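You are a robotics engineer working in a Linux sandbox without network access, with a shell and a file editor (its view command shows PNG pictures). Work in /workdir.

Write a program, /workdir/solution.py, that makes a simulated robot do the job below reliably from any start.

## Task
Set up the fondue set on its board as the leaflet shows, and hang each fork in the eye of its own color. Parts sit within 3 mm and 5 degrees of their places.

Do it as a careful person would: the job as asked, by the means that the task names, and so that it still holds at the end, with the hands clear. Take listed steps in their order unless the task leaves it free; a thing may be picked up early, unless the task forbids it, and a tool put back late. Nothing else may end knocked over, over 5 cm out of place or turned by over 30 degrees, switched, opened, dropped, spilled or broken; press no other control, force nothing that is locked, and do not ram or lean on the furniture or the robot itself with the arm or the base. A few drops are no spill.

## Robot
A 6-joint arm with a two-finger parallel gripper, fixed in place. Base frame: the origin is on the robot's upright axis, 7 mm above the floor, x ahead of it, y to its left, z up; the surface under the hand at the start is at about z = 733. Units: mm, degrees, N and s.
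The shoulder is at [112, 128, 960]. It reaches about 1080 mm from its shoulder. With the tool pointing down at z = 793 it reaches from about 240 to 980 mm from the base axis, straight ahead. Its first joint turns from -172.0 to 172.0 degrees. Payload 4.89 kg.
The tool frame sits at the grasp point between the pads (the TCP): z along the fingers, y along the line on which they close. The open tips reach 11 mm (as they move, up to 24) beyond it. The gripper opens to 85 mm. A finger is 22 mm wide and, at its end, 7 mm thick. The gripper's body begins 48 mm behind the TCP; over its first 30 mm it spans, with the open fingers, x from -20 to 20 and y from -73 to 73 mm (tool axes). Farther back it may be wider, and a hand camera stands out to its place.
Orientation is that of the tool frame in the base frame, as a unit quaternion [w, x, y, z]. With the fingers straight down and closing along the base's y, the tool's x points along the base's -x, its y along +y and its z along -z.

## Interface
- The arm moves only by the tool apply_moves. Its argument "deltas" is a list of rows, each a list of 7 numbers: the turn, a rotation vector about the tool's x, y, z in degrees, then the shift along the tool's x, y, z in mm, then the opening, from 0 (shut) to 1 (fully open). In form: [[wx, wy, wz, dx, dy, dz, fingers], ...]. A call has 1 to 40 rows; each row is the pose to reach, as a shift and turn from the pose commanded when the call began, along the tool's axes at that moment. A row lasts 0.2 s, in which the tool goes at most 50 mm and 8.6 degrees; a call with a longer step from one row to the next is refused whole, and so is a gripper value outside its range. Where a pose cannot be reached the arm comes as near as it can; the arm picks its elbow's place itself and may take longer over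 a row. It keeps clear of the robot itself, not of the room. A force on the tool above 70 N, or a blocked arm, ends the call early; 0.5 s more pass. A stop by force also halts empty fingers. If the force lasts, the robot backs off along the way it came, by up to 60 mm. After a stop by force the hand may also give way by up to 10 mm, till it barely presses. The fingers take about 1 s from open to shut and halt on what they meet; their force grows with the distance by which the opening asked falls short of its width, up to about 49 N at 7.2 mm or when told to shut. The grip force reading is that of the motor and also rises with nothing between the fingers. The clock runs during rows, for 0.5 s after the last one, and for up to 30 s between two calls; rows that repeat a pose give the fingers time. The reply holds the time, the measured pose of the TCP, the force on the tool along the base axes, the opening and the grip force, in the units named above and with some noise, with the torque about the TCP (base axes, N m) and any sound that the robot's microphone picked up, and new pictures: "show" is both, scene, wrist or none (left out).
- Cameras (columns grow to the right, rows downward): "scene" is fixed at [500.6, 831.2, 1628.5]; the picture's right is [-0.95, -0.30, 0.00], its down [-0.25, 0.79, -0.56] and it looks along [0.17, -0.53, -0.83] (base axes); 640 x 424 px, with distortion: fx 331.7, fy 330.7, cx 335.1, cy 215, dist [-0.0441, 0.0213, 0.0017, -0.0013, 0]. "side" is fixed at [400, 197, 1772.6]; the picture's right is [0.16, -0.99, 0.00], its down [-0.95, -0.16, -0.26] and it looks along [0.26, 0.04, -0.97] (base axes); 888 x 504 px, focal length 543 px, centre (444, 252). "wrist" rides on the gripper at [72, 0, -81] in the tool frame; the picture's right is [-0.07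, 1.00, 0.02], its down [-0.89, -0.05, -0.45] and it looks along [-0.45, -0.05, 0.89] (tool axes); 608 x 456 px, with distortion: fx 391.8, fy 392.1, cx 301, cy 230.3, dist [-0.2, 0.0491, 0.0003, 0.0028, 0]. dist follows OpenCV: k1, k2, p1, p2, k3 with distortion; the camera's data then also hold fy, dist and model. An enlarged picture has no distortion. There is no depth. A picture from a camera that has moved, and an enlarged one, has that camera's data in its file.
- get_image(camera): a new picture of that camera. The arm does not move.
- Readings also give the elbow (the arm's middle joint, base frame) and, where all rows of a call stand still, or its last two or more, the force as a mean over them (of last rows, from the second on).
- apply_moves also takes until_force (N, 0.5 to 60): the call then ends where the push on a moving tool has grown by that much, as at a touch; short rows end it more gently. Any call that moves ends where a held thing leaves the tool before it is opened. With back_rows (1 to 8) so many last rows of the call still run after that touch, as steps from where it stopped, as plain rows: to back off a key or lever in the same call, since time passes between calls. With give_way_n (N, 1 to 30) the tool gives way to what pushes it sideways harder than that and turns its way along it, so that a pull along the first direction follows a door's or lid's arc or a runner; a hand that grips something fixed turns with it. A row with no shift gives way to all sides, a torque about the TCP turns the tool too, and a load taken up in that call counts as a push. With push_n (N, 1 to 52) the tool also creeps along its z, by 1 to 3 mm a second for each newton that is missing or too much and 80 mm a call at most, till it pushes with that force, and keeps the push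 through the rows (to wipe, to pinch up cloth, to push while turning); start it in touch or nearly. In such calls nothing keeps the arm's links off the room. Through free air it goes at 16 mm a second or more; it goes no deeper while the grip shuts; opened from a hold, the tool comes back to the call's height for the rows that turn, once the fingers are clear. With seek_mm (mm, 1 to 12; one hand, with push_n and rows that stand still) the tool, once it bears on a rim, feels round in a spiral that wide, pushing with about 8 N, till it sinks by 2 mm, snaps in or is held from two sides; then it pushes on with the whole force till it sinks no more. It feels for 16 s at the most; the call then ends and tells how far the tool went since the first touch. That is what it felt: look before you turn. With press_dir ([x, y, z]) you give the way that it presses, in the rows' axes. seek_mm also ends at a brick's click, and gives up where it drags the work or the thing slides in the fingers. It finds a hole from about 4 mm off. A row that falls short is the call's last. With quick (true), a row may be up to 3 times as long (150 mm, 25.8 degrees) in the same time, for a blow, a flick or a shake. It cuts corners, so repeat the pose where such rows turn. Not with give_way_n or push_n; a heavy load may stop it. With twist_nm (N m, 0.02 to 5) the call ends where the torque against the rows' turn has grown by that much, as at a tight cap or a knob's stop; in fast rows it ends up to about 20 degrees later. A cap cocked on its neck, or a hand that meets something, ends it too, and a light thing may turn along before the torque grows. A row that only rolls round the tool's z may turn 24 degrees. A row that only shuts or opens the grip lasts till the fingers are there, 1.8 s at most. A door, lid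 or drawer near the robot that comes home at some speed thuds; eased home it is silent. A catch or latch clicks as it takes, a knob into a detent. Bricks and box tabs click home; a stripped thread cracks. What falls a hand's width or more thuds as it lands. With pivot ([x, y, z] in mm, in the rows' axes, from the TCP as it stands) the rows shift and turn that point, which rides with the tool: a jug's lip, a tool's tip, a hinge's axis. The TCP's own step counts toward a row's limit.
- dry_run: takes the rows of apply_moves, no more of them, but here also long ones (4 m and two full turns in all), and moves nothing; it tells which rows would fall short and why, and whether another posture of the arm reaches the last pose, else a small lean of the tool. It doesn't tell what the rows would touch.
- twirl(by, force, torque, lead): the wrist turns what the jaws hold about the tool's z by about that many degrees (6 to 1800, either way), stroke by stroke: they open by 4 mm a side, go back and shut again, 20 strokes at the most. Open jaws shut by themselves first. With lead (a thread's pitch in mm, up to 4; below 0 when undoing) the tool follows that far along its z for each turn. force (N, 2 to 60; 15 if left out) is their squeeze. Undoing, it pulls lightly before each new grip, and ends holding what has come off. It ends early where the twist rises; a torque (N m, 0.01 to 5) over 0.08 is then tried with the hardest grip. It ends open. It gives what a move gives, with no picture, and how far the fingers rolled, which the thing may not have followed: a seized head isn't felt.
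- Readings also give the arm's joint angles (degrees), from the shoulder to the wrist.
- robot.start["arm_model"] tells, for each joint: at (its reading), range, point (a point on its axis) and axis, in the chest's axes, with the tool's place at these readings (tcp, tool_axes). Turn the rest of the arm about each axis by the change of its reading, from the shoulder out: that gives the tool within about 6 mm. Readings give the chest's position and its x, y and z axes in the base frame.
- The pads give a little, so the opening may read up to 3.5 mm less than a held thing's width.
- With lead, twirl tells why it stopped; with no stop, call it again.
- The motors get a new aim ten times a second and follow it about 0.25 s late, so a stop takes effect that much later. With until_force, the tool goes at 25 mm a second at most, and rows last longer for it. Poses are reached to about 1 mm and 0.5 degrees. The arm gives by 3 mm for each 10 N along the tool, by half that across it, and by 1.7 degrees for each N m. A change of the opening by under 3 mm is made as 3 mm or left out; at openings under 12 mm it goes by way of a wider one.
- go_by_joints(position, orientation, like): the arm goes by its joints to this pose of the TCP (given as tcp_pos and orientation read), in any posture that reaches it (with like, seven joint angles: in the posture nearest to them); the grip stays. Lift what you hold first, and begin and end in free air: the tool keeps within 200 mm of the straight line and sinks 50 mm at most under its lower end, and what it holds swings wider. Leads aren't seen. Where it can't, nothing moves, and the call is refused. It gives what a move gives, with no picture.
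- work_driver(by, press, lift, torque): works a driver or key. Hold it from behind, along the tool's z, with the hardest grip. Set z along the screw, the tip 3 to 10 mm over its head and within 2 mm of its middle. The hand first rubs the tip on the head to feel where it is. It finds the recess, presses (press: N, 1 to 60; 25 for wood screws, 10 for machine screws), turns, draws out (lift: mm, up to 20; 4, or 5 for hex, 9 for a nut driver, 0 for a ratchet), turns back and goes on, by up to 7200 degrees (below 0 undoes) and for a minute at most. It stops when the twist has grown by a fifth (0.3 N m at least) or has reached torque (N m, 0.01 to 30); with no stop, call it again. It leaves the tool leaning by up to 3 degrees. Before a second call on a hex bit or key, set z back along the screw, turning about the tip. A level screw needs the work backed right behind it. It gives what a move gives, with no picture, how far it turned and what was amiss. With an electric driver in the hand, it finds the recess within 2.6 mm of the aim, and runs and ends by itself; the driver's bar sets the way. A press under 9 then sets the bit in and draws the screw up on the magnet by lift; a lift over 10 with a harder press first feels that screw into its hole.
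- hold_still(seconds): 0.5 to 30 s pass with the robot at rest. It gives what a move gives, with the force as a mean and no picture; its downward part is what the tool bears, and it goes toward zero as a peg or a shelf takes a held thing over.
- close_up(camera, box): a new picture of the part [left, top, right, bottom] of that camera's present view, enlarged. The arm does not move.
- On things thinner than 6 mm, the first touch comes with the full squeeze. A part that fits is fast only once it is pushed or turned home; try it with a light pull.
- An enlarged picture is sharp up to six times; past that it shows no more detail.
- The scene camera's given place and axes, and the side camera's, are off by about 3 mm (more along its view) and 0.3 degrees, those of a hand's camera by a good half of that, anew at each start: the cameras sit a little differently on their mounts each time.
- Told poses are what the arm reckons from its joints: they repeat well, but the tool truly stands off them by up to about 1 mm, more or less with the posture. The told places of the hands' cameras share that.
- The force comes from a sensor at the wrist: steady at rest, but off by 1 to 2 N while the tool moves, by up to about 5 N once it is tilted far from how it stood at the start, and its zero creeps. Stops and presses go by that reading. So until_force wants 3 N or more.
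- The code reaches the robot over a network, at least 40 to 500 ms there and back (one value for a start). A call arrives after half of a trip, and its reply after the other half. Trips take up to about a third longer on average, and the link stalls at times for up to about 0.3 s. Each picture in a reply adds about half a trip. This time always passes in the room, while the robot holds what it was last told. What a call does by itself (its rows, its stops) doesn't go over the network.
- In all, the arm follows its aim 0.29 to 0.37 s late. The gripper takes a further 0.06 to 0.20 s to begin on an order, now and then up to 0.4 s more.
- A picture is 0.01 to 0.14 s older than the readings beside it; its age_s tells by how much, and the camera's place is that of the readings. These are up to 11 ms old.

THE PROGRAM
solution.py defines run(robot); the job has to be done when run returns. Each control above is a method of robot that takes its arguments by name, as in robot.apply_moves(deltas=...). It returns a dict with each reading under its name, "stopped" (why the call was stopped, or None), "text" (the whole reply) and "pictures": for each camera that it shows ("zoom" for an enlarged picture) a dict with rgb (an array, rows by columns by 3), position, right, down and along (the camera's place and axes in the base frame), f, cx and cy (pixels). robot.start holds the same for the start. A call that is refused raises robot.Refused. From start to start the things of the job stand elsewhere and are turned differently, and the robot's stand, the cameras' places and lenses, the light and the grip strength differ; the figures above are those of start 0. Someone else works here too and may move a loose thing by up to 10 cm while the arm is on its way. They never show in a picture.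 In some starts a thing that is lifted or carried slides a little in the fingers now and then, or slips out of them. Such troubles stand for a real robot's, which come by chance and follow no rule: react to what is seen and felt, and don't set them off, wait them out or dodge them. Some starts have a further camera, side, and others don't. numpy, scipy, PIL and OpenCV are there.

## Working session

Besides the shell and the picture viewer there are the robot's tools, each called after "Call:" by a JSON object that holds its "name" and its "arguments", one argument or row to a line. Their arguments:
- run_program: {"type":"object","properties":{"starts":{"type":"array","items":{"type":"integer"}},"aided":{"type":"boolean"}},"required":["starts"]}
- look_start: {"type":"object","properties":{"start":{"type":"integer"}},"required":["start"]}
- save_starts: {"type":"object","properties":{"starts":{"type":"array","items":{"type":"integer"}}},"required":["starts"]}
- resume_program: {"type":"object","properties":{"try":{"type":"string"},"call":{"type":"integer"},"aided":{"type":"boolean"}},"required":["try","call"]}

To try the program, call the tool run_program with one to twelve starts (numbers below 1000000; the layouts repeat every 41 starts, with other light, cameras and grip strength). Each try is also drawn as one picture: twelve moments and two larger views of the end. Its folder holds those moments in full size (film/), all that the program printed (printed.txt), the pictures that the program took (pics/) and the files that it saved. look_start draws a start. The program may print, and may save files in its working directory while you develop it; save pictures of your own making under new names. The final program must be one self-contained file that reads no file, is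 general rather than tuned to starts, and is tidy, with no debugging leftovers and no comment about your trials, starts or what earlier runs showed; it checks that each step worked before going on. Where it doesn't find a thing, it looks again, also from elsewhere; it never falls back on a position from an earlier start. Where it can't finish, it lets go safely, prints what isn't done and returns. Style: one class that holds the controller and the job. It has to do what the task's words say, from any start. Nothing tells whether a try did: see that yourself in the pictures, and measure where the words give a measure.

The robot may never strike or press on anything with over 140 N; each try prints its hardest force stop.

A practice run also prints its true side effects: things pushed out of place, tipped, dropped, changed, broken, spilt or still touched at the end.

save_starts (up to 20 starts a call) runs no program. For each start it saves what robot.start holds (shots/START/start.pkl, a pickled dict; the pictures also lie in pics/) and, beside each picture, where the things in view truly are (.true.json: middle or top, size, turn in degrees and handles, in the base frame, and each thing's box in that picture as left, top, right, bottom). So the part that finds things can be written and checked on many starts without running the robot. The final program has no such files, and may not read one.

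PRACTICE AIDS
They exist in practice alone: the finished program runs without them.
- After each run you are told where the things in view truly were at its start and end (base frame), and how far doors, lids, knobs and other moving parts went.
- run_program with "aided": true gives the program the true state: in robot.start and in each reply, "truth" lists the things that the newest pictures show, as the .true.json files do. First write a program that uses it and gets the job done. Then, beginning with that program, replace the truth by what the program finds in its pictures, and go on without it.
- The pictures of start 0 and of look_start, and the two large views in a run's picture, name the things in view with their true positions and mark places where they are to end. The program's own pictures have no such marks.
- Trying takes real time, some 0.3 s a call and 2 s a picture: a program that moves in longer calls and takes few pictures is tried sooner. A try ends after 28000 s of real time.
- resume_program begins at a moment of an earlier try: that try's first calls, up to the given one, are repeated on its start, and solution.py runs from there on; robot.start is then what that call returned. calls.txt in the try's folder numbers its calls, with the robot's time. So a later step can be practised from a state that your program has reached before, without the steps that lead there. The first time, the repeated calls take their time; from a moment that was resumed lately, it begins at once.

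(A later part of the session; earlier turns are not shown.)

```bash
cd /workdir && cat src/8_job.py src/9_run.py
```

```text
    # ------------------------------------------------------------------ handling a part

    def above(self, pose, height):
        """The pose, raised in such a way that each finger stays in its plane."""
        return self.shifted(pose, height * (Z - pose[2, 1] * pose[:3, 1]))

    def take(self, part, grip):
        """Grips a part, if it still lies where it was seen."""
        self.opening = self.FULL_GAP
        self.travel(self.above(grip.pick, self.HOVER))
        view = self.close_up(self.body(part.kind, part.pose)[1], 10)
        others = self.bodies(part) + self.holder(part.kind, part.pose)
        turn = 0 if part.kind in self.ROUND else 1
        fit = self.fit([view], part.kind, part.pose, (0.7, 0.7, 0, 0, 0, turn), (2, 1), others)
        if fit.support < 0.3 and fit.seen[0] > 20:
            raise RuntimeError("it no longer lies where it was seen")
        hand = self.inverse(part.pose) @ grip.pick
        part.pose, grip.pick = fit.pose, fit.pose @ hand
        self.set_fingers(grip.gap)
        self.misses.append(grip.pick)
        if not self.line(self.above(grip.pick, 32), pace=5, until_force=6):
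            self.settle(self.above(grip.pick, 32))
            self.line(grip.pick, pace=2 if part.fallen else 4, until_force=6)
        if self.tool[2, 3] > grip.pick[2, 3] + 2.5:
            raise RuntimeError("the fingers met something on their way down")
        self.set_fingers(0)
        if not 0.6 * grip.width - 1.2 < self.gap < grip.width + 3:
            self.set_fingers(grip.gap)
            raise RuntimeError("the fingers did not close on it")
        self.misses.pop()
        offset = (self.inverse(self.tool) @ grip.pick)[:3, 3] * (1, 0, 1)
        self.held, self.hold, self.grip = part, grip, self.pose(offset) @ self.inverse(hand)
        self.emptied += self.bedding(part)
        part.placed = part.laid = False
        for seat in self.seats:
            seat.done = seat.done and seat.part is not part

    def carry(self, pose):
        """Takes the held part to a pose."""
        goal = pose @ self.inverse(self.grip)
        if self.joints(goal, bend=5) is None:
            raise RuntimeError("it can't be brought there as it lies in the fingers")
        self.travel(goal)

    def measure_grip(self):
        """Sees how the part lies in the fingers; returns by how far it has slid (mm)."""
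        part, before = self.held, self.tool @ self.grip
        corners, others = self.body(part.kind, before)[1], self.bodies(part)
        views = [self.close_up(corners, 12),
                 *(self.close_up(np.r_[corners, others[0][1]], 5, camera) for camera in self.fixed)]
        board = self.fit(views, "board", self.board, (0.5, 0.5, 0, 0, 0, 0.3), (2, 1),
                         [*others[1:], self.body(part.kind, before)])
        if board.support < 0.3 and sum(board.seen) > 100:
            raise RuntimeError("the board is no longer where it was")
        pads = self.tool @ self.pose((self.tip_reach(self.gap) - 8) * Z)
        best = self.fit(views, part.kind, before, (0.5, 0.4, 0.6, 0.5, 0.5, 0.7), (2, 1, 0.7),
                        others, pads)
        for swing, drop in itertools.product((0, -5, 5, -10, 10, -16, 16), (0, 4, 8, 13)):
            if best.support < (0.85 if swing == 0 else 0.65):
                start = self.shifted(pads @ self.turn(swing * Y) @ self.inverse(pads) @ before,
                                     -drop * Z)
                fit = self.fit(views, part.kind, start, (3, 0.4, 4, 1, 3, 1), (6, 4, 2, 1, 0.7),
                               others, pads)
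                fit.support -= 0.12 + 0.003 * abs(swing)
                best = max(best, fit, key=lambda fit: fit.support)
        if best.support < 0.3:
            raise RuntimeError("it does not lie in the fingers as it should")
        self.grip = self.inverse(self.tool) @ best.pose
        return np.linalg.norm(self.body(part.kind, best.pose)[1] - corners, axis=1).max()

    def lower(self, pose, force):
        """Lowers the held part till it bears; returns how far above the pose it then is."""
        goal = pose @ self.inverse(self.grip)
        self.line(self.shifted(goal, -5 * Z), pace=2.5, until_force=force)
        return self.tool[2, 3] - goal[2, 3]

    def seek(self):
        """Lets the held part, which bears on a rim, feel round for its hole."""
        down = -self.aim[2, :3]
        self.follow([self.aim] * 3, push_n=6, seek_mm=5, press_dir=down.tolist())
        self.aim = self.tool.copy()

    def insert(self, goal, depth):
        """Brings the held part over its goal, lines it up and lowers it till it is seated."""
        slack = max(2.5, 0.15 * depth)
        for attempt in range(3):
            for _ in range(3):
                self.carry(self.shifted(goal, (depth + self.POISE) * Z))
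                if self.measure_grip() < 2:
                    break
            self.settle(self.shifted(goal, (depth + 9) * Z) @ self.inverse(self.grip))
            short = self.lower(goal, 6)
            if short > slack and attempt == 1:
                self.seek()
                drift = (self.tool @ self.grip - goal)[:3, 3] * (1, 1, 0)
                short = self.lower(self.shifted(goal, drift), 6)
            if short < -4:
                raise RuntimeError("nothing bears it where it should sit")
            if short < slack:
                return
        raise RuntimeError("it did not go into its place")

    def twist(self, goal):
        """Turns the held fork in its eye."""
        start, end = self.shifted(self.held.pose, 2 * Z), self.shifted(goal, 2 * Z)
        self.follow([self.between(start, end, share) @ self.inverse(self.grip)
                     for share in np.linspace(0, 1, 28)])
        self.lower(goal, 4)

    def release(self):
        self.held.pose, self.held = self.tool @ self.grip, None
        self.set_fingers(self.hold.gap)
        self.rise(self.HOVER)

    def rise(self, height):
        goal = self.drawn_in(self.shifted(self.aim, height * Z))
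        stopped = goal is not None and self.line(goal, pace=12)
        if stopped and self.held:
            raise RuntimeError(stopped)

    def put_down(self, pose):
        """Sets the held part down on the table, with the tool at or just above a pose."""
        part = self.held
        try:
            self.rise(40)
            self.travel(self.shifted(pose, 35 * Z))
        except RuntimeError as setback:
            print(f"{part.kind}: {setback}")
            pose = self.shifted(self.aim, (pose[2, 3] + 10 - self.aim[2, 3]) * Z)
        if self.held:
            sink = np.clip(self.tip_height(pose, self.gap) - self.table - 1, 0, 3)
            self.line(self.shifted(pose, -sink * Z), pace=2.5, until_force=5)
            self.release()
            part.fallen = True

    def lose_part(self):
        """Notes that the held part has fallen, and about where."""
        part, self.held = self.held, None
        part.pose, part.fallen = self.tool @ self.grip, True
        part.pose[2, 3] -= self.body(part.kind, part.pose)[1][:, 2].min() - self.table
        self.opening = self.hold.gap
        raise RuntimeError("it has slipped out of the fingers")

    # ------------------------------------------------------------------ the job

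    def all_seats(self):
        """The parts' places on the board in the leaflet's order, with how deep each goes in."""
        def seat(kind, pose, depth):
            return Record(kind=kind, pose=pose, depth=depth, part=None, done=False, tries=0)

        def central(kind, height, depth, turn=0):
            return seat(kind, self.pose(self.SEAT + height * Z, turn * Z), depth)

        return [central("cup", 16, 7), central("cover", 37, 7),
                *(seat("leg", self.socket(angle, 16), 20) for angle in self.SOCKETS),
                central("ring", 87.6, 8), central("pot", 96.3, 8, 200), central("lid", 151.3, 7),
                *(seat(f"{colour} fork", self.pose(eye), 93)
                  for colour, eye in zip(self.colours, self.EYES))]

    def home(self, seat):
        return self.board @ self.sized(seat.pose)

    def fork_order(self, seats):
        """The eyes in the order in which the hand, leaning along their bar, meets no hung fork."""
        points = self.obstacles()

        def effort(order):
            spots = [self.apply(self.board, (seat.pose[:3, 3] + 32 * Z) * self.scale)
                     for seat in order]
            heading = self.heading(spots[0] - spots[-1])
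            return sum(min(self.effort(self.hand_pose(spot, heading, 55), 20, points, 125), 70)
                       for spot in spots)

        return min(seats, seats[::-1], key=effort)

    def goals(self, seat):
        """The poses, with their costs, in which a part may be set down on its seat."""
        home = self.home(seat)
        if seat.kind in self.ROUND:
            return [(0, self.pose(home[:3, 3], a * Z)) for a in range(0, 360, 15)]
        if seat.kind == "leg":
            return [(0, home), (0, home @ self.turn(180 * Z))]
        period = 360 if seat.kind == "pot" else 180
        turns = sorted((abs(self.wrapped(a, period)), a) for a in range(0, 360, 15))
        return [(50 * (left > 0) + left / 6, home @ self.turn(a * Z)) for left, a in turns]

    def free_places(self, part, stance):
        """Poses, with their costs, in which a part can rest so on a free spot of the table."""
        shadow = self.thinned(self.apply(stance, self.surfaces[part.kind] * self.scale), 12)
        steps, headings = np.arange(-450, 450, 20), np.arange(0, 360, 20)[:, None] * Z
        spots = self.board[:3, 3] + self.box_corners(steps, steps, (0,))
        spots = spots[self.on_table(spots) > 50]
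        shadows = spots[:, None, None] + shadow @ self.matrices(-headings)
        tree = cKDTree(self.obstacles(without=part)[:, :2])
        room = np.minimum(tree.query(shadows[..., :2], distance_upper_bound=50)[0].min(2), 50)
        detour = sum(np.linalg.norm(spots - end[:3, 3], axis=1) for end in (part.pose, self.board))
        stretch = np.abs(np.hypot(*(spots - self.arm.base)[:, :2].T) - 620)
        brink = np.maximum(110 - self.on_table(spots), 0)
        costs = (50 - room) / 2 + (detour / 60 + stretch / 20 + brink / 5)[:, None]
        places = {}
        for i, j in sorted(np.argwhere(room > 16).tolist(), key=lambda pair: costs[tuple(pair)]):
            cell = (j, *spots[i, :2] // 100)
            if cell not in places and len(places) < 150:
                places[cell] = costs[i, j], self.pose(spots[i], headings[j]) @ stance
        return places.values()

    def handy_places(self, part, stance, goals, rise):
        """Free places, with costs that tell how well a part gets from there to its goals."""
        lift = -self.middle(part, stance) * (1, 1, 0) - self.body(part.kind, stance)[1].min(0) * Z
        stance = self.shifted(stance, lift)
        points, hands = self.obstacles(self.middle(part, goals[0][1]), part), []
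        grips = (grip for grip in self.grips(Record(kind=part.kind, pose=stance), goals[0][1])
                 if grip.gap > grip.width + 10 and self.tip_height(grip.pick, grip.gap) > 0.9)
        for grip in itertools.islice(grips, 30):
            hand, gaps = self.inverse(stance) @ grip.pick, (grip.width, grip.gap)
            efforts = [cost + self.effort(goal @ hand, gaps, points, rise) for cost, goal in goals[:10]]
            hands.append((grip.cost + min(150, *efforts), hand, grip.gap))
        hands = sorted(hands, key=lambda item: item[0])[:3]
        places = [(cost + min(later + self.effort(pose @ hand, gap, points, self.HOVER)
                              for later, hand, gap in hands), pose)
                  for cost, pose in self.free_places(part, stance)]
        return sorted((place for place in places if place[0] < np.inf), key=lambda place: place[0])

    def lay_aside(self, part, goals, rise):
        """Puts a part where it can be gripped for its goals; returns whether there was a way."""
        stances = [] if part.kind.endswith("fork") else [np.eye(4)]
        if part.kind.endswith(self.SLIM):
            stances.append(max((self.turn(90 * X, a * Z) for a in range(0, 360, 90)),
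                               key=lambda face: face[2, :3] @ part.pose[2, :3]))
        best = None
        for stance in stances:
            places = self.handy_places(part, stance, goals, rise)[:25]
            if places:
                best = self.plan(part, places, self.HOVER, best.total if best else np.inf) or best
        if best:
            self.take(part, best)
            self.put_down(best.goal @ self.inverse(self.grip))
        return best is not None

    def examine(self, seat):
        """Measures the part that was set on a seat: whether it is there, and turned right."""
        part, home = seat.part, self.home(seat)
        covered = part.kind == "pot" and any(other.kind == "lid" and other.pose[2, 3] > home[2, 3]
                                             for other in self.known())
        kind, others = "handle" if covered else part.kind, self.bodies(part)
        start = self.pose(home[:3, 3], self.heading(part.pose[:, 0]) * Z)
        lean, turn = 2.5 if kind.endswith(self.SLIM) else 0.5, 0 if kind in self.ROUND else 6
        for swings, slant in (((-55, 55), 28), ((30, -30), 14)):
            views = self.look(self.body(kind, start)[1], 15, swings, 290, slant)
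            seated = self.fit(views, kind, start, (0.5, 0.5, 0.3, lean, lean, turn),
                              (5, 3, 1.5, 0.7) if turn else (2, 1, 0.7), others)
            free = self.fit(views, kind, start, (5, 5, 5, 5, 5, turn), (8, 5, 3, 1.5, 0.7), others)
            fit = free if 0.75 * free.support > seated.support else seated
            part.pose, error = fit.pose, self.inverse(home) @ fit.pose
            part.placed = (fit.support > 0.4 and np.linalg.norm(error[:3, 3]) < 2.7
                           and self.angle(error[:3, 2], Z) < 4.5)
            twist = self.wrapped(self.heading(error[:, 0]), 360 if part.kind == "pot" else 180)
            seat.done = part.placed and (part.kind in (*self.ROUND, "leg") or abs(twist) < 3.5)
            if seat.done:
                break
        part.fallen = not part.placed

    def install(self, seat):
        """One try at bringing a part onto its seat, or at turning it right there."""
        lid = next(other for other in self.seats if other.kind == "lid")
        if seat.kind == "pot" and lid.done:
            self.lay_aside(lid.part, self.goals(lid), self.HOVER)
            return
        part = seat.part if seat.part and seat.part.placed else self.find(seat.kind)
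        goals, depth = self.goals(seat), seat.depth * self.scale
        hanging = part.placed and part.kind.endswith("fork")
        rise, choosy = 0 if hanging else depth + self.POISE, not (part.placed or part.laid)
        grip = self.plan(part, goals, rise, 120 if choosy else np.inf)
        if grip is None:
            moved = self.lay_aside(part, goals, rise)
            part.laid = True
            if moved or choosy:
                return
            if self.leeway >= 20:
                raise LookupError(f"there is no way to grip the {part.kind}")
            self.leeway += 10
            return
        self.take(part, grip)
        seat.part = part
        if hanging:
            self.twist(grip.goal)
        else:
            self.rise(40)
            self.insert(grip.goal, depth)
        self.release()
        part.pose, self.leeway = grip.goal, 0
        self.examine(seat)

    def take_stock(self):
        """After a setback: frees the hand, and checks the board and what may be upset on it."""
        if self.held:
            self.put_down(self.hold.pick)
        self.rise(self.HOVER)
        self.track_board()
        for kind in {part.kind for part in self.known() if part.fallen}:
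            self.find(kind)
        done = [seat for seat in self.seats if seat.done]
        stack = [seat for seat in done if not seat.kind.endswith("fork")]
        for seat in stack[-1:]:
            self.examine(seat)

    def assemble(self):
        """Works through the seats in their order, going back to any whose part has been upset."""
        upset = False
        while not all(seat.done for seat in self.seats):
            seat = next(seat for seat in self.seats if not seat.done)
            seat.tries += 1
            if seat.tries > 20:
                raise LookupError(f"no way was found to put the {seat.kind} in its place")
            try:
                if upset:
                    self.take_stock()
                    upset = False
                    continue
                self.install(seat)
                if all(seat.done for seat in self.seats):
                    for uncovered in self.seats[:5:-1]:
                        self.examine(uncovered)
            except (RuntimeError, self.robot.Refused) as setback:
                print(f"{seat.kind}: {setback}")
                upset = True

    def run(self):
        try:
            self.explore()
            self.seats[-4:] = self.fork_order(self.seats[-4:])
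            self.assemble()
        except (LookupError, RuntimeError, self.robot.Refused) as trouble:
            print(f"Giving up: {trouble}")
        try:
            if self.held:
                self.put_down(self.hold.pick)
            self.stand_back()
        except (RuntimeError, self.robot.Refused) as trouble:
            print(f"Drawing back: {trouble}")
        undone = [seat.kind for seat in self.seats if not seat.done]
        print(f"Not done: {', '.join(undone)}" if undone else "The fondue set is set up.")


def run(robot):
    FondueJob(robot).run()
```

```bash
cd /workdir && cat src/7_look.py
```

```text
    # ------------------------------------------------------------------ looking around

    def sized(self, pose):
        """A pose within the set, brought from the nominal size to the true one."""
        return self.shifted(pose, pose[:3, 3] * (self.scale - 1))

    def middle(self, part, pose=None):
        corners = self.body(part.kind, part.pose if pose is None else pose)[1]
        return (corners.min(0) + corners.max(0)) / 2

    def known(self, *without):
        return [part for part in self.parts
                if part.pose is not None and not any(part is other for other in without)]

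    def bodies(self, *without):
        """The shapes of the board and of the parts whose places are known."""
        return [self.body("board", self.board),
                *(self.body(part.kind, part.pose) for part in self.known(*without))]

    def look(self, points, margin, swings, height=270, slant=18):
        """Views of some points by the hand's camera, from several sides."""
        views, self.opening = [], self.FULL_GAP
        for swing in swings:
            self.travel(self.viewpoint(np.mean(points, 0), swing, height, slant))
            views.append(self.close_up(points, margin))
        return views

    def board_guesses(self):
        """Rough poses of the board: from the fixed cameras, then from a sweep of the hand's."""
        ahead = self.arm.base + 600 * X
        for camera in self.fixed:
            yield self.spot_board(self.picture(camera), ahead, 900)
        start = self.bearing(self.aim[:3, 3])
        for swing in (0, 25, 50, -20):
            spot = self.arm.base + 480 * self.direction(start + swing)
            self.travel(self.hand_pose((*spot[:2], self.table + 420), start + swing))
            yield self.spot_board(self.picture(), ahead, 900)

    def find_board(self):
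        """A fit of the board, and the views from which it was made."""
        for guess in filter(None, self.board_guesses()):
            views = self.look(self.body("board", guess.pose)[1], 25, (-70, 70, 0), 270, 20)
            rough = self.spot_board(views[-1], guess.pose[:3, 3], 130)
            if rough is not None:
                fit = self.fit_sized(views, "board", rough.pose, rough.size, (8, 8, 10, 2, 0.03),
                                     (10, 6, 4, 2, 1, 0.7), (2, 0.2))
                if min(fit.supports) > 0.6:
                    return fit, views
        raise LookupError("the board was not found")

    def track_board(self):
        """Sees whether the board has been pushed, and if so, follows it with all that is on it."""
        views = self.look(self.body("board", self.board)[1], 110, (-60, 60), 300)
        riders = [part for part in self.parts if part.placed]

        def fit_from(pose, play, reaches):
            move = pose @ self.inverse(self.board)
            return self.fit(views, "board", pose, (play, play, 0, 0, 0, play / 2), reaches,
                            [self.body(part.kind, move @ part.pose) for part in riders])

        unmoved = fit_from(self.board, 0.3, (1.5, 1))
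        if unmoved.support > 0.7:
            return
        spots = self.scan(views, "eyes", np.eye(4), self.board[:3, 3], 250)
        rough = [fit_from(pose, 8, (10, 6, 4, 2)) for _, pose in [(0, self.board), *spots]]
        best = max((fit_from(fit.pose, 2, (3, 2, 1, 0.7)) for fit in rough),
                   key=lambda fit: fit.support)
        if best.support > max(unmoved.support + 0.15, 0.55):
            for part in riders:
                part.pose = best.pose @ self.inverse(self.board) @ part.pose
            self.board = best.pose

    def calibrate(self):
        """Measures the board, the table's height and the cameras' mounts; returns overviews."""
        def adopt(fit):
            self.board, self.scale, self.table = fit.pose, fit.size, fit.pose[2, 3]

        def refit(trim):
            fit = self.fit_sized(views, "board", self.board, self.scale, (8, 8, 10, 2, 0.03),
                                 (8, 5, 3, 2, 1, 0.7), trim)
            adopt(fit)
            remount(fit.trim)

        def remount(change):
            self.trim["wrist"] = self.trim["wrist"] @ change
            for view in views:
                view.pose = view.pose @ change

        first, views = self.find_board()
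        adopt(first)
        self.colours = self.read_eyes(views)
        self.shapes["board"], self.seats = self.board_shape(self.colours), self.all_seats()
        overviews = self.overview()
        views += overviews
        refit((2, 0.2))
        bare = Record(**vars(overviews[0]))
        bare.usable = np.ones_like(bare.usable)
        pads = self.fit_sized([bare], "pads", bare.tool, 1, np.zeros(5), (8, 6, 4, 2, 1), (4, 0))
        if pads.support > 0.7:                  # only the fingers tell the camera's height
            along = self.mount[2, :3]
            remount(self.pose(along * (along @ pads.trim[:3, 3])))
            refit((0, 0.1))
        self.align_fixed_cameras()
        return overviews

    def overview(self):
        """Views of the whole work area from high above."""
        centre = self.board[:3, 3]
        frame = self.pose(centre + 380 * Z, self.bearing(centre) * Z)
        views, self.opening = [], self.FULL_GAP
        for x, y, heading, tilt in ((-190, -230, -12, -12), (-100, -200, -70, 0), (50, -230, -12, -5),
                                    (50, 20, 0, -5), (-190, 20, 0, -12), (-190, 270, 13, -12),
                                    (50, 270, 13, -5), (80, 440, 22, 8), (-60, 440, 22, 5)):
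            pose = self.drawn_in(frame @ self.hand_pose((x, y, 0), heading, tilt))
            if pose is not None and min(self.room(pose, self.FULL_GAP, self.obstacles())) > 15:
                self.travel(pose)
                views.append(self.picture())
        return views

    def survey(self, views):
        """Notes where the loose parts lie."""
        self.overviews = views
        for part in self.parts:
            part.pose = part.pose if part.placed else None
        for kind in self.SEARCH_ORDER:
            self.identify(kind, views, self.board[:3, 3], 680)

    def explore(self):
        """Finds the board, the leaflet, the parts, the table's borders and other tall things."""
        overviews = self.calibrate()
        views = overviews + [self.picture(camera) for camera in self.trim if camera != "wrist"]
        self.leaflet = self.spot_leaflet(views)
        self.survey(overviews)
        spots = [self.middle(part) for part in self.known()]
        spots += list(self.apply(self.board, self.box_corners((-110, 110), (-80, 80), (0,))))
        heading = self.bearing(self.board[:3, 3]) - 90
        if self.leaflet:
            heading = self.heading(self.leaflet.pose[:, 0])
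            spots += list(self.apply(self.leaflet.pose, [180 * X, -180 * X]))
            self.scenery = self.apply(self.leaflet.pose, self.surfaces["leaflet"] * self.leaflet.size)
        self.scenery = np.r_[self.scenery, self.tall_things(views)]
        normal, rim = self.table_edge(views, spots, heading - 90 + np.arange(-30, 31))
        for side in (0, 90, 180, 270):
            outward = self.direction(self.heading(normal) + side)
            last = np.max(spots @ outward)
            if side % 180:
                rim = self.table_edge(views, spots, self.heading(outward) + np.arange(-1, 2))[1]
                self.fences.append((outward, last + (rim or 300) + 5))
            self.borders.append((outward, last + (side != 180 and rim or 30)))

    def table_edge(self, views, spots, headings):
        """The clearest edge beyond the spots: its normal, and its distance if it shows at all."""
        def rated(normal):
            along, distances = np.cross(Z, normal), np.arange(20, 420, 3)
            lengths = np.linspace(np.min(spots @ along), np.max(spots @ along), 40)
            grid = ((np.max(spots @ normal) + distances)[:, None, None] * normal
                    + lengths[:, None] * along + self.table * Z)
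            hits, seen = 0, 20
            for view in views:
                pixels = self.project(view, grid)
                colours = self.sample(self.tone_map(view, "rgb"), pixels)
                usable = ndimage.minimum_filter1d(self.sample(view.usable, pixels), 5, axis=0)
                slope = np.linalg.norm(np.gradient(colours, axis=0), axis=2)
                hits = hits + np.sum(np.clip(slope / 0.04 - 0.3, 0, 1) * usable, 1)
                seen = seen + usable.sum(1)
            return np.max(hits / seen), normal, distances[np.argmax(hits / seen)]

        score, normal, distance = max(map(rated, self.direction(headings)), key=lambda edge: edge[0])
        return normal, distance if score > 0.45 else None

    def align_fixed_cameras(self):
        """Corrects the fixed cameras' poses on the board; those that see it badly are left out."""
        for camera in list(self.fixed):
            view = self.close_up(self.body("board", self.board)[1], 25, camera)
            fit = self.fit_sized([view], "board", self.board, self.scale, np.zeros(5),
                                 (18, 12, 8, 4, 2, 1), (4, 0.35))
            self.trim[camera] = fit.trim
            if fit.support < 0.6:
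                self.fixed.remove(camera)

    def stand_back(self):
        bearing = self.bearing(self.board[:3, 3])
        spot = self.arm.base + 330 * self.direction(bearing)
        self.travel(self.hand_pose((*spot[:2], self.table + 330), bearing))

    def tall_things(self, views):
        """Points on tall coloured things that are no parts of the set."""
        steps = np.arange(-750, 750, 7)
        spots = self.board[:3, 3] + self.box_corners(steps, steps, (0,))
        spots, seen, hits = spots[cKDTree(self.obstacles()[:, :2]).query(spots[:, :2])[0] > 45], 0, 0
        for view in views:
            marks = [self.tone_map(view, colour) > 0.05 for colour in self.COLOURS]
            own = self.paint(view, view.pose, self.bodies()) >= self.TONES.index("vivid")
            foreign = (np.any([mark * (mark.mean() < 0.15) for mark in marks], 0)
                       & ~ndimage.binary_dilation(own, iterations=5)).astype(np.uint8)
            for height in (45, 70, 95):
                pixels = self.project(view, spots + height * Z)
                usable = self.sample(view.usable, pixels).astype(int)
                seen, hits = seen + usable, hits + usable * self.sample(foreign, pixels)
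        column = self.box_corners((-6, 6), (-6, 6), range(20, 125, 8))
        return (spots[(seen >= 6) & (hits > 0.7 * seen), None] + column).reshape(-1, 3)

    def rests(self, kind):
        """How a kind of part lies at first and how after a fall, each with its pose's play."""
        if kind.endswith("fork"):
            rests = [(self.pose(20.5 * Z, 90 * X), (5, 5, 2, 3, 0, 8)),
                     (self.pose(6.5 * Z, 90 * X), (5, 5, 0.2, 0.2, 0, 8))]
        elif kind == "leg":
            rests = [(self.pose(5 * Z), (5, 5, 0, 0.3, 0, 12)),
                     (self.pose(), (5, 5, 0, 0.3, 0, 12)),
                     (self.pose(3 * Z, 90 * X), (5, 5, 0.2, 0.2, 0.2, 10)),
                     (self.pose(12 * Z, 90 * X, 90 * Z), (5, 5, 0.2, 0.2, 0.2, 10)),
                     (self.pose(19 * Z, 90 * X), (5, 5, 3, 6, 3, 10))]
        else:
            turn = 0 if kind in self.ROUND else 8
            rests = [(self.pose(), (5, 5, 0, 0, 0, turn)),
                     (self.pose(16 * Z), (5, 5, 4, 6, 6, turn))]
        return [(self.sized(rest), play) for rest, play in rests]

    def candidates(self, loose, views, centre, radius):
        """Fits to all that might be one of some like parts, around a place."""
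        kind, others = loose[0].kind, self.bodies(*loose)
        fallen = [part for part in loose if part.fallen]
        (rest, play), *toppled = self.rests(kind)
        fits = self.detect(views, kind, self.scan(views, kind, rest, centre, radius), play, others)
        if not fallen:
            return fits
        others, free, found = self.bodies(*fallen), (5, 5, 5, 10, 10, 10), []
        veiled = [self.veiled(view, kind, others) for view in views]
        for rest, play in toppled:
            spots = self.scan(veiled, kind, rest, centre, radius)
            found += self.detect(views, kind, spots, play, others)
        if views is not self.overviews:
            spots = [(0.85 * score, pose) for score, pose in self.rummage(veiled, kind, centre, radius)]
            spots += [(0.5, part.pose) for part in fallen if part.pose is not None]
            spots += [(0.6, self.home(seat) @ change) for seat in self.seats
                      if seat.kind == kind and not seat.done
                      and np.linalg.norm((self.home(seat)[:3, 3] - centre)[:2]) < radius
                      for change in [np.eye(4), *self.tippings()]]
            found += self.borne(fallen[0], self.detect(views, kind, spots, free, others))
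            spots = [(0.9 * fit.match, fit.pose @ change) for change in self.lookalikes(kind)
                     for fit in sorted(found, key=lambda fit: fit.score)[-1:]]
            found += self.borne(fallen[0], self.detect(views, kind, spots, free, others))
        return fits + found

    def borne(self, part, fits):
        """The fits, marked down where the part would float, sink into the table or be overturned."""
        tree = cKDTree(self.obstacles(without=part))
        for fit in fits:
            points = self.apply(fit.pose, self.surfaces[part.kind][::5] * self.scale)
            height = points[:, 2].min() - self.table
            gap = min(height, tree.query(points, distance_upper_bound=40)[0].min() - 4)
            fit.score /= 1 + max(gap / 10, -height / 3, 0) ** 2
            fit.pose[2, 3] -= min(height, 0)
            if not part.kind.endswith(self.SLIM):
                fit.score *= 0.7 + 0.3 * fit.pose[2, 2]
        return fits

    def tippings(self):
        return [self.pose(3 * Z, 15 * self.direction(a)) for a in range(0, 360, 45)]

    def lookalikes(self, kind):
        """Changes of a part's pose after which it looks much the same."""
        if kind.endswith("fork"):
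            return [self.pose(shift * Z, roll * Z) for shift in (0, 15) for roll in range(0, 180, 30)]
        if kind == "leg":
            return [end @ self.turn(roll * Z) for roll in range(0, 180, 45)
                    for end in (np.eye(4), self.pose(80 * self.scale * Z, 180 * Y))]
        return self.tippings()

    def identify(self, kind, views, centre, radius, least=0.25):
        """Renews the poses of the loose parts of a kind around a place; returns those seen.

        At least so large a share of a part's outline has to show in the views.
        """
        def apart(part, point):
            return 15 if part.pose is None else np.linalg.norm((part.pose[:3, 3] - point)[:2])

        loose = [part for part in self.parts if part.kind == kind and not part.placed]
        if not any(apart(part, centre) < radius for part in loose):
            return []
        fits = [fit for fit in self.candidates(loose, views, centre, radius)
                if fit.support > least and fit.match * fit.support > 0.37 * least]
        seen, fallen = [], any(part.fallen for part in loose)
        for fit in sorted(fits, key=lambda fit: -fit.score):
            decoy = views is self.overviews and any(
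                np.linalg.norm((fit.pose - pose)[:3, 3]) < 10 for pose in self.decoys)
            stray = seen and apart(seen[0], fit.pose[:3, 3]) > 100
            if loose and not decoy and not stray and self.vacant(loose, fit.pose, fallen):
                toppled = kind == "leg" and not self.holder(kind, fit.pose)
                loose.sort(key=lambda part: apart(part, fit.pose[:3, 3]) - part.fallen * toppled)
                seen.append(loose.pop(0))
                seen[-1].pose = fit.pose
                if kind == "leg":
                    seen[-1].fallen = toppled
        return seen

    def vacant(self, parts, pose, fallen):
        """Whether one of some like parts could be at a pose, given where the other things are."""
        kind, middle = parts[0].kind, self.middle(parts[0], pose)
        on_board = np.all(np.abs(self.apply(self.inverse(self.board), middle)[:2]) < (125, 90))
        if on_board and not fallen:
            return False
        radius = {"pot": 60, "lid": 55, "ring": 58, "cup": 30, "cover": 30}
        return all(np.linalg.norm((middle - self.middle(other))[:2])
                   > max(radius.get(other.kind, 17), radius.get(kind, 17))
                   for other in self.known(*parts) if other.kind == kind or not fallen)

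    def find(self, kind):
        """A loose part of a kind, whose pose has just been measured."""
        loose = [part for part in self.parts if part.kind == kind and not part.placed]
        least = 0.58 if kind == "leg" else 0.45
        for attempt in range(10):
            known = [part for part in loose if part.pose is not None]
            lost = any(part.fallen and part.pose is None for part in loose)
            if not known or lost and attempt == 1:
                next(part for part in loose if part.pose is None).fallen = True
                self.survey(self.overview())
                continue
            part = min(known, key=lambda part: (not part.fallen, np.hypot(*part.pose[:2, 3])))
            centre, corners = self.middle(part), self.body(kind, part.pose)[1]
            swings, slant, margin, radius = np.array([-30, 30]), 18, 40, 60
            if self.holder(kind, part.pose):
                across = self.wrapped(self.heading(part.pose[:, 0]) - self.bearing(centre), 180)
                swings, margin, radius = swings + 0.7 * across, 75, 90
            elif part.fallen:
                swings, slant = self.random.uniform(-12, 12) + np.array([-60, 0, 60]), 26
            views = self.look(corners, margin, swings, slant=slant)
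            seen = self.identify(kind, views, centre, radius, least)
            if not any(other is part for other in seen):
                self.decoys.append(part.pose)
                part.pose, part.fallen = None, True
                views = self.look([centre], 300, (50, 0, -50), 360, 24)
                self.identify(kind, views, centre, 220, 0.4)
                continue
            for other in self.SEARCH_ORDER:
                if other != kind and other.split()[-1] == kind.split()[-1]:
                    self.identify(other, views, centre, 75, least)
            if np.linalg.norm(self.middle(part) - centre) < 0.6 * margin:
                return part
        raise LookupError(f"the {kind} was not found")
```

```bash
cd /workdir && cat src/2_cam.py src/3_shapes.py
```

```text
    # ------------------------------------------------------------------ cameras

    @staticmethod
    def camera_pose(picture):
        result = np.eye(4)
        axes = np.array([picture[key] for key in ("right", "down", "along")], float)
        result[:3, :3] = Rotation.from_matrix(axes.T).as_matrix()
        result[:3, 3] = picture["position"]
        return result

    @staticmethod
    def lens(picture):
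        return np.array([[picture["f"], 0, picture["cx"]],
                         [0, picture.get("fy", picture["f"]), picture["cy"]], [0, 0, 1.0]])

    def view_of(self, camera, picture):
        """A picture freed of distortion, with its camera and the pixels that the robot hides."""
        rgb, lens = np.ascontiguousarray(picture["rgb"], np.uint8), self.lens(picture)
        usable = np.ones(rgb.shape[:2], np.uint8)
        if picture.get("dist") is not None:
            maps = cv2.initUndistortRectifyMap(lens, np.array(picture["dist"], float), None, lens,
                                               rgb.shape[1::-1], cv2.CV_32FC1)
            rgb = cv2.remap(rgb, *maps, cv2.INTER_CUBIC)
            usable = cv2.remap(usable, *maps, cv2.INTER_NEAREST)
        told = self.camera_pose(picture)
        tool = told @ self.inverse(self.mount) if camera == "wrist" else self.tool
        view = Record(camera=camera, rgb=rgb, lens=lens, told=told, tool=tool, usable=usable,
                      pose=told @ self.trim[camera], maps={})
        self.mask_robot(view)
        return view

    def picture(self, camera="wrist"):
        return self.view_of(camera, self.robot.get_image(camera=camera)["pictures"][camera])

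    def close_up(self, points, margin, camera="wrist"):
        """An enlarged view that holds the points and a margin (mm) around them."""
        picture = self.robot.start["pictures"][camera]
        place = self.tool @ self.mount if camera == "wrist" else self.camera_pose(picture)
        local = self.apply(self.inverse(place @ self.trim[camera]), np.reshape(points, (-1, 3)))
        depth = np.maximum(local[:, 2:], 20)
        rays = np.c_[np.clip(local[:, :2] / depth, -1.1, 1.1), np.ones(len(local))]
        pixels = cv2.projectPoints(rays, np.zeros(3), np.zeros(3), self.lens(picture),
                                   np.array(picture.get("dist", np.zeros(5)), float))[0][:, 0]
        size = np.array(picture["rgb"].shape[1::-1], float)
        border = margin * picture["f"] / depth
        low = np.clip((pixels - border).min(0), 0, size)
        high = np.clip((pixels + border).max(0), 0, size)
        half = size / 2 * np.clip(np.max((high - low) / size), 1 / 6, 1)
        if half[0] > 0.43 * size[0]:
            return self.picture(camera)
        middle = np.clip((low + high) / 2, half, size - half)
        reply = self.robot.close_up(camera=camera, box=np.r_[middle - half, middle + half].tolist())
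        return self.view_of(camera, reply["pictures"]["zoom"])

    @staticmethod
    def project(view, points, pose=None):
        pose = view.pose if pose is None else pose
        local = (np.asarray(points, float) - pose[:3, 3]) @ pose[:3, :3]
        flat = local[..., :2] / np.maximum(local[..., 2:], 5)
        return flat * view.lens[[0, 1], [0, 1]] + view.lens[:2, 2]

    @staticmethod
    def pixel_size(view, point):
        return abs((point - view.pose[:3, 3]) @ view.pose[:3, 2]) / view.lens[0, 0]

    @staticmethod
    def sample(image, pixels):
        """The image's values at the pixels, and zero outside it."""
        flat = np.asarray(pixels, np.float32).reshape(-1, 2)
        grid = np.pad(flat, ((0, 512 - len(flat) % 512), (0, 0))).reshape(-1, 512, 2)
        values = cv2.remap(image, grid, None, cv2.INTER_LINEAR).reshape(-1, *image.shape[2:])
        return values[:len(flat)].reshape(np.shape(pixels)[:-1] + image.shape[2:])

    @staticmethod
    def box_corners(*spans):
        return np.array(list(itertools.product(*spans)), float)

    def finger_blocks(self, gap):
        """Convex blocks round the pads, fingers, links and palm, as corners in the tool's frame."""
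        tip, inner = self.tip_reach(gap), gap / 2
        knuckle = self.box_corners((-19, 19), (inner, inner + 32), (tip - 56, tip - 42))
        blocks = [self.box_corners((-11, 11), (inner, inner + 7.5), (tip - 38, tip)),
                  self.box_corners((-8, 8), (inner + 7, inner + 15), (tip - 38, tip - 6.5)),
                  self.box_corners((-19, 19), (inner, inner + 15), (tip - 56, tip - 37)),
                  np.r_[knuckle, self.box_corners((-19, 19), (6, 68), (-70,))]]
        palm = self.box_corners((-19, 19), (-30, 30), (-70, -48))
        return [block * (1, side, 1) for block in blocks for side in (1, -1)] + [palm]

    def tip_height(self, pose, gap):
        return self.apply(pose, np.concatenate(self.finger_blocks(gap)))[:, 2].min()

    def mask_robot(self, view):
        blocks = [self.apply(view.tool, block) for block in self.finger_blocks(self.gap)]
        hidden = np.zeros_like(view.usable)
        for block in blocks:
            hull = cv2.convexHull(self.project(view, block).round().astype(np.int32))
            cv2.fillConvexPoly(hidden, hull, 1)
            cv2.polylines(hidden, [hull], True, 1,
                          int(min(3 / self.pixel_size(view, view.tool[:3, 3]), 80)) + 2)
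        if view.camera != "wrist":
            chain = np.r_[self.skeleton(self.angles)[1],
                          self.apply(view.tool, [-105 * Z, self.mount[:3, 3] - 15 * Z])]
            for a, b, radius in zip(chain, chain[1:], (75, 75, 60, 62, 62, 48, 30)):
                for point in np.linspace(a, b, 12):
                    if (point - view.pose[:3, 3]) @ view.pose[:3, 2] > 100:
                        cv2.circle(hidden, self.project(view, point).astype(int).tolist(),
                                   int(radius / self.pixel_size(view, point)), 1, -1)
        view.usable[hidden > 0] = 0

    def viewpoint(self, target, swing, height, slant):
        """A pose, so high over the table, from which the hand's camera sees the target."""
        points = self.obstacles()
        for turn, tilt in itertools.product((swing, 0.7 * swing, 0.4 * swing, 0, -25, 25),
                                            range(0, 45, 5)):
            heading = self.bearing(target) + turn
            pose = self.hand_pose((0, 0, self.table + height), heading, tilt)
            eye = self.apply(pose, self.mount[:3, 3])
            back = (eye[2] - target[2]) * np.tan(np.radians(tilt + slant))
            pose[:2, 3] = (target - back * self.direction(heading) - eye)[:2]
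            if (self.joints(pose, bend=25) is not None
                    and min(self.room(pose, self.FULL_GAP, points)) > 15):
                return pose
        heading = self.bearing(target)
        spot = self.arm.base + 550 * self.direction(heading + swing / 6)
        return self.hand_pose((*spot[:2], self.table + 380), heading, 30)

    # ------------------------------------------------------------------ shapes

    HUES = {"red": (358, 24, 0.22), "yellow": (46, 17, 0.42), "green": (125, 55, 0.27),
            "blue": (222, 40, 0.2), "wood": (24, 22, 0.3)}    # hue, its spread, least saturation
    TONES = (None, "dark", "steel", "vivid", *HUES)

    @classmethod
    def loft(cls, rings, tone, creases=()):
        """A surface of quads through rings of corners; creases are rings that show as lines."""
        count, around = np.shape(rings)[:2]
        index = np.arange(count * around).reshape(count, around)
        onward = np.roll(index, -1, 1)
        faces = np.stack([index[:-1], onward[:-1], onward[1:], index[1:]], -1).reshape(-1, 4)
        level = np.stack([index[1:-1], onward[1:-1], index[1:-1], index[:-2]], -1).reshape(-1, 4)
        upright = np.stack([onward[:-1], onward[1:], index[:-1], onward[:-1]], -1).reshape(-1, 4)
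        return Record(corners=np.reshape(rings, (-1, 3)), faces=faces, edges=np.r_[level, upright],
                      tones=np.full(len(faces), cls.TONES.index(tone)),
                      creases=np.r_[np.isin(level[:, 0] // around, creases),
                                    np.zeros(len(upright), bool)])

    @classmethod
    def lathe(cls, profile, tone, at=np.eye(4), sides=48, creases=()):
        """A round body from its (radius, height) profile."""
        circle = cls.direction(np.arange(sides) * 360 / sides)
        return cls.loft([cls.apply(at, r * circle + z * Z) for r, z in profile], tone, creases)

    @classmethod
    def block(cls, profile, tone, at=np.eye(4)):
        """A square body from its (half length, half width, height) profile."""
        square = np.array([(1, 1, 1), (-1, 1, 1), (-1, -1, 1), (1, -1, 1)])
        profile = [(0, 0, profile[0][2]), *profile, (0, 0, profile[-1][2])]
        return cls.loft([cls.apply(at, square * ring) for ring in profile], tone)

    @staticmethod
    def joined(*pieces):
        corners = np.cumsum([0] + [len(piece.corners) for piece in pieces])
        faces = np.cumsum([0] + [len(piece.faces) for piece in pieces])
        return Record(
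            corners=np.concatenate([piece.corners for piece in pieces]),
            faces=np.concatenate([piece.faces + c for piece, c in zip(pieces, corners)]),
            edges=np.concatenate([piece.edges + (c, c, f, f)
                                  for piece, c, f in zip(pieces, corners, faces)]),
            tones=np.concatenate([piece.tones for piece in pieces]),
            creases=np.concatenate([piece.creases for piece in pieces]))

    COLOURS = ("blue", "green", "yellow", "red")
    SEAT = np.array([-40.0, 0, 0])          # the burner's axis, on the board
    SOCKETS = (90, 210, 330)                # directions of the legs' sockets from that axis
    EYES = [np.array([98.0, y, 116]) for y in (54, 18, -18, -54)]

    @classmethod
    def socket(cls, angle, height):
        return cls.pose(cls.SEAT + 52 * cls.direction(angle) + height * Z, angle * Z)

    @classmethod
    def board_shape(cls, eye_colours):
        seat = [(29, 16), (32, 16), (32, 22.3), (28.8, 22.3), (27.75, 20.8), (27.75, 16), (29, 16)]
        eye = [(8, -10), (13, -10), (13, 0), (6.5, 0), (5.2, -1.3), (5.2, -10), (8, -10)]
        return cls.joined(
            cls.lathe(seat, "dark", cls.pose(cls.SEAT)),
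            *(cls.block([(15.35, 6.38, z) for z in (16, 26, 36)], "dark", cls.socket(angle, 0))
              for angle in cls.SOCKETS),
            *(cls.lathe(eye, colour, cls.pose(place), 24)
              for colour, place in zip(eye_colours, cls.EYES)),
            *(cls.block([(7.8, 3.8, z) for z in range(16, 117, 20)], "dark", cls.pose((98, y, 0)))
              for y in (-73, 73)))

    @classmethod
    def fork_shape(cls, colour):
        """A fork with its handle up; the origin is at the handle's shoulder."""
        shaft = [(0, -71), (1.45, -71), (1.45, -15), (4, -7), (4, 0), (0, 0)]
        tine = [(0, -93), (0.5, -93), (0.8, -76), (0, -76)]
        return cls.joined(
            cls.block([(6.5, 6.5, 0), (6.5, 6.5, 27), (6.5, 6.5, 54), (4.5, 4.5, 57)], colour),
            cls.lathe(shaft, "steel", sides=12),
            *(cls.lathe(tine, "steel", cls.pose(x * X), 6) for x in (-2.6, 2.6)))

    @classmethod
    def leg_shape(cls):
        horn = [[(12, 2.9, z), (x, 2.9, z), (x, -2.9, z), (12, -2.9, z)]
                for x, z in ((2.8, 71.5), (2.8, 75), (6.2, 80))] + [[(9, 0, 80)] * 4]
        plate = [(11, 2, 0)] + [(12, 2.9, z) for z in np.linspace(1.5, 71.5, 8)]
        return cls.joined(cls.block(plate, "dark"), cls.loft(horn, "dark"),
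                          cls.loft(np.multiply(horn, (-1, -1, 1)), "dark"))

    @classmethod
    def pads_shape(cls):
        """The rubber faces of the open fingers, in the tool's frame."""
        profile = [(half, 0.65, z) for half, z in ((11.2, -26.4), (11.2, -9), (11.2, 8.5),
                                                   (10.3, 10.6), (8.2, 11.45))]
        return cls.joined(*(cls.block(profile, "dark", cls.pose(y * Y)) for y in (43.65, -43.65)))

    @classmethod
    def all_shapes(cls):
        cup = [(0, 0), (25, 0), (27, 2), (27, 28), (25.2, 28), (24, 26.8), (24, 3), (0, 3)]
        cover = [(0, 0), (21.8, 0), (23.3, 3), (23.3, 7), (27, 7), (27, 15.5), (25.5, 17), (7.5, 17)]
        spot = [(0, 17), (7.5, 17), (7.5, 17.1), (0, 17.1)]
        ring = [(52, 0), (53, 0), (54, 1.5), (54, 16), (51.2, 16), (50, 14.5), (50, 1.5), (51, 0),
                (52, 0)]
        bowl = [(0, 0), (47, 0), (49.3, 5), (55, 5), (60, 14), (60.5, 60.5), (59.6, 62),
                (57.7, 62), (56.5, 60), (56, 12), (0, 10)]
        handle = cls.lathe([(0, 0), (7.8, 0), (10.5, 61.3), (7, 65), (0, 65)], "red",
                           cls.pose((60, 0, 44), 82 * Y), 16)
        lid = [(0, 0), (54, 0), (56.3, 7), (62, 7), (62, 9.5), (30, 15.5), (0, 17)]
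        knob = [(0, 17), (7, 17), (7, 22.5), (12.9, 26.5), (12.9, 36.5), (10, 39), (0, 39)]
        sheet = cls.turn(60 * X)
        return {
            "board": cls.board_shape(["vivid"] * 4),
            "leaflet": cls.joined(
                cls.block([(46, 33, 0), (46, 33, 0.1)], "dark", sheet @ cls.pose((103, 48, 0))),
                cls.lathe([(0, 0), (18, 0), (18, 0.1), (0, 0.1)], "red",
                          sheet @ cls.pose((-106, 72, 0)), 16)),
            "cup": cls.lathe(cup, "steel", creases=(3, 5)),
            "cover": cls.joined(cls.lathe(cover, "dark"), cls.lathe(spot, "steel", sides=24)),
            "ring": cls.lathe(ring, "dark"),
            "pot": cls.joined(cls.lathe(bowl, "red", creases=(5,)), handle),
            "handle": handle,
            "lid": cls.joined(cls.lathe(lid, "red"), cls.lathe(knob, "dark", sides=24)),
            "leg": cls.leg_shape(),
            "pads": cls.pads_shape(),
            "slot": cls.joined(*(cls.block([(18, 5, 0), (18, 5, 17)], "wood", cls.pose(y * Y))
                                 for y in (-8.5, 8.5))),
            **{f"{colour} fork": cls.fork_shape(colour) for colour in cls.COLOURS}}
```

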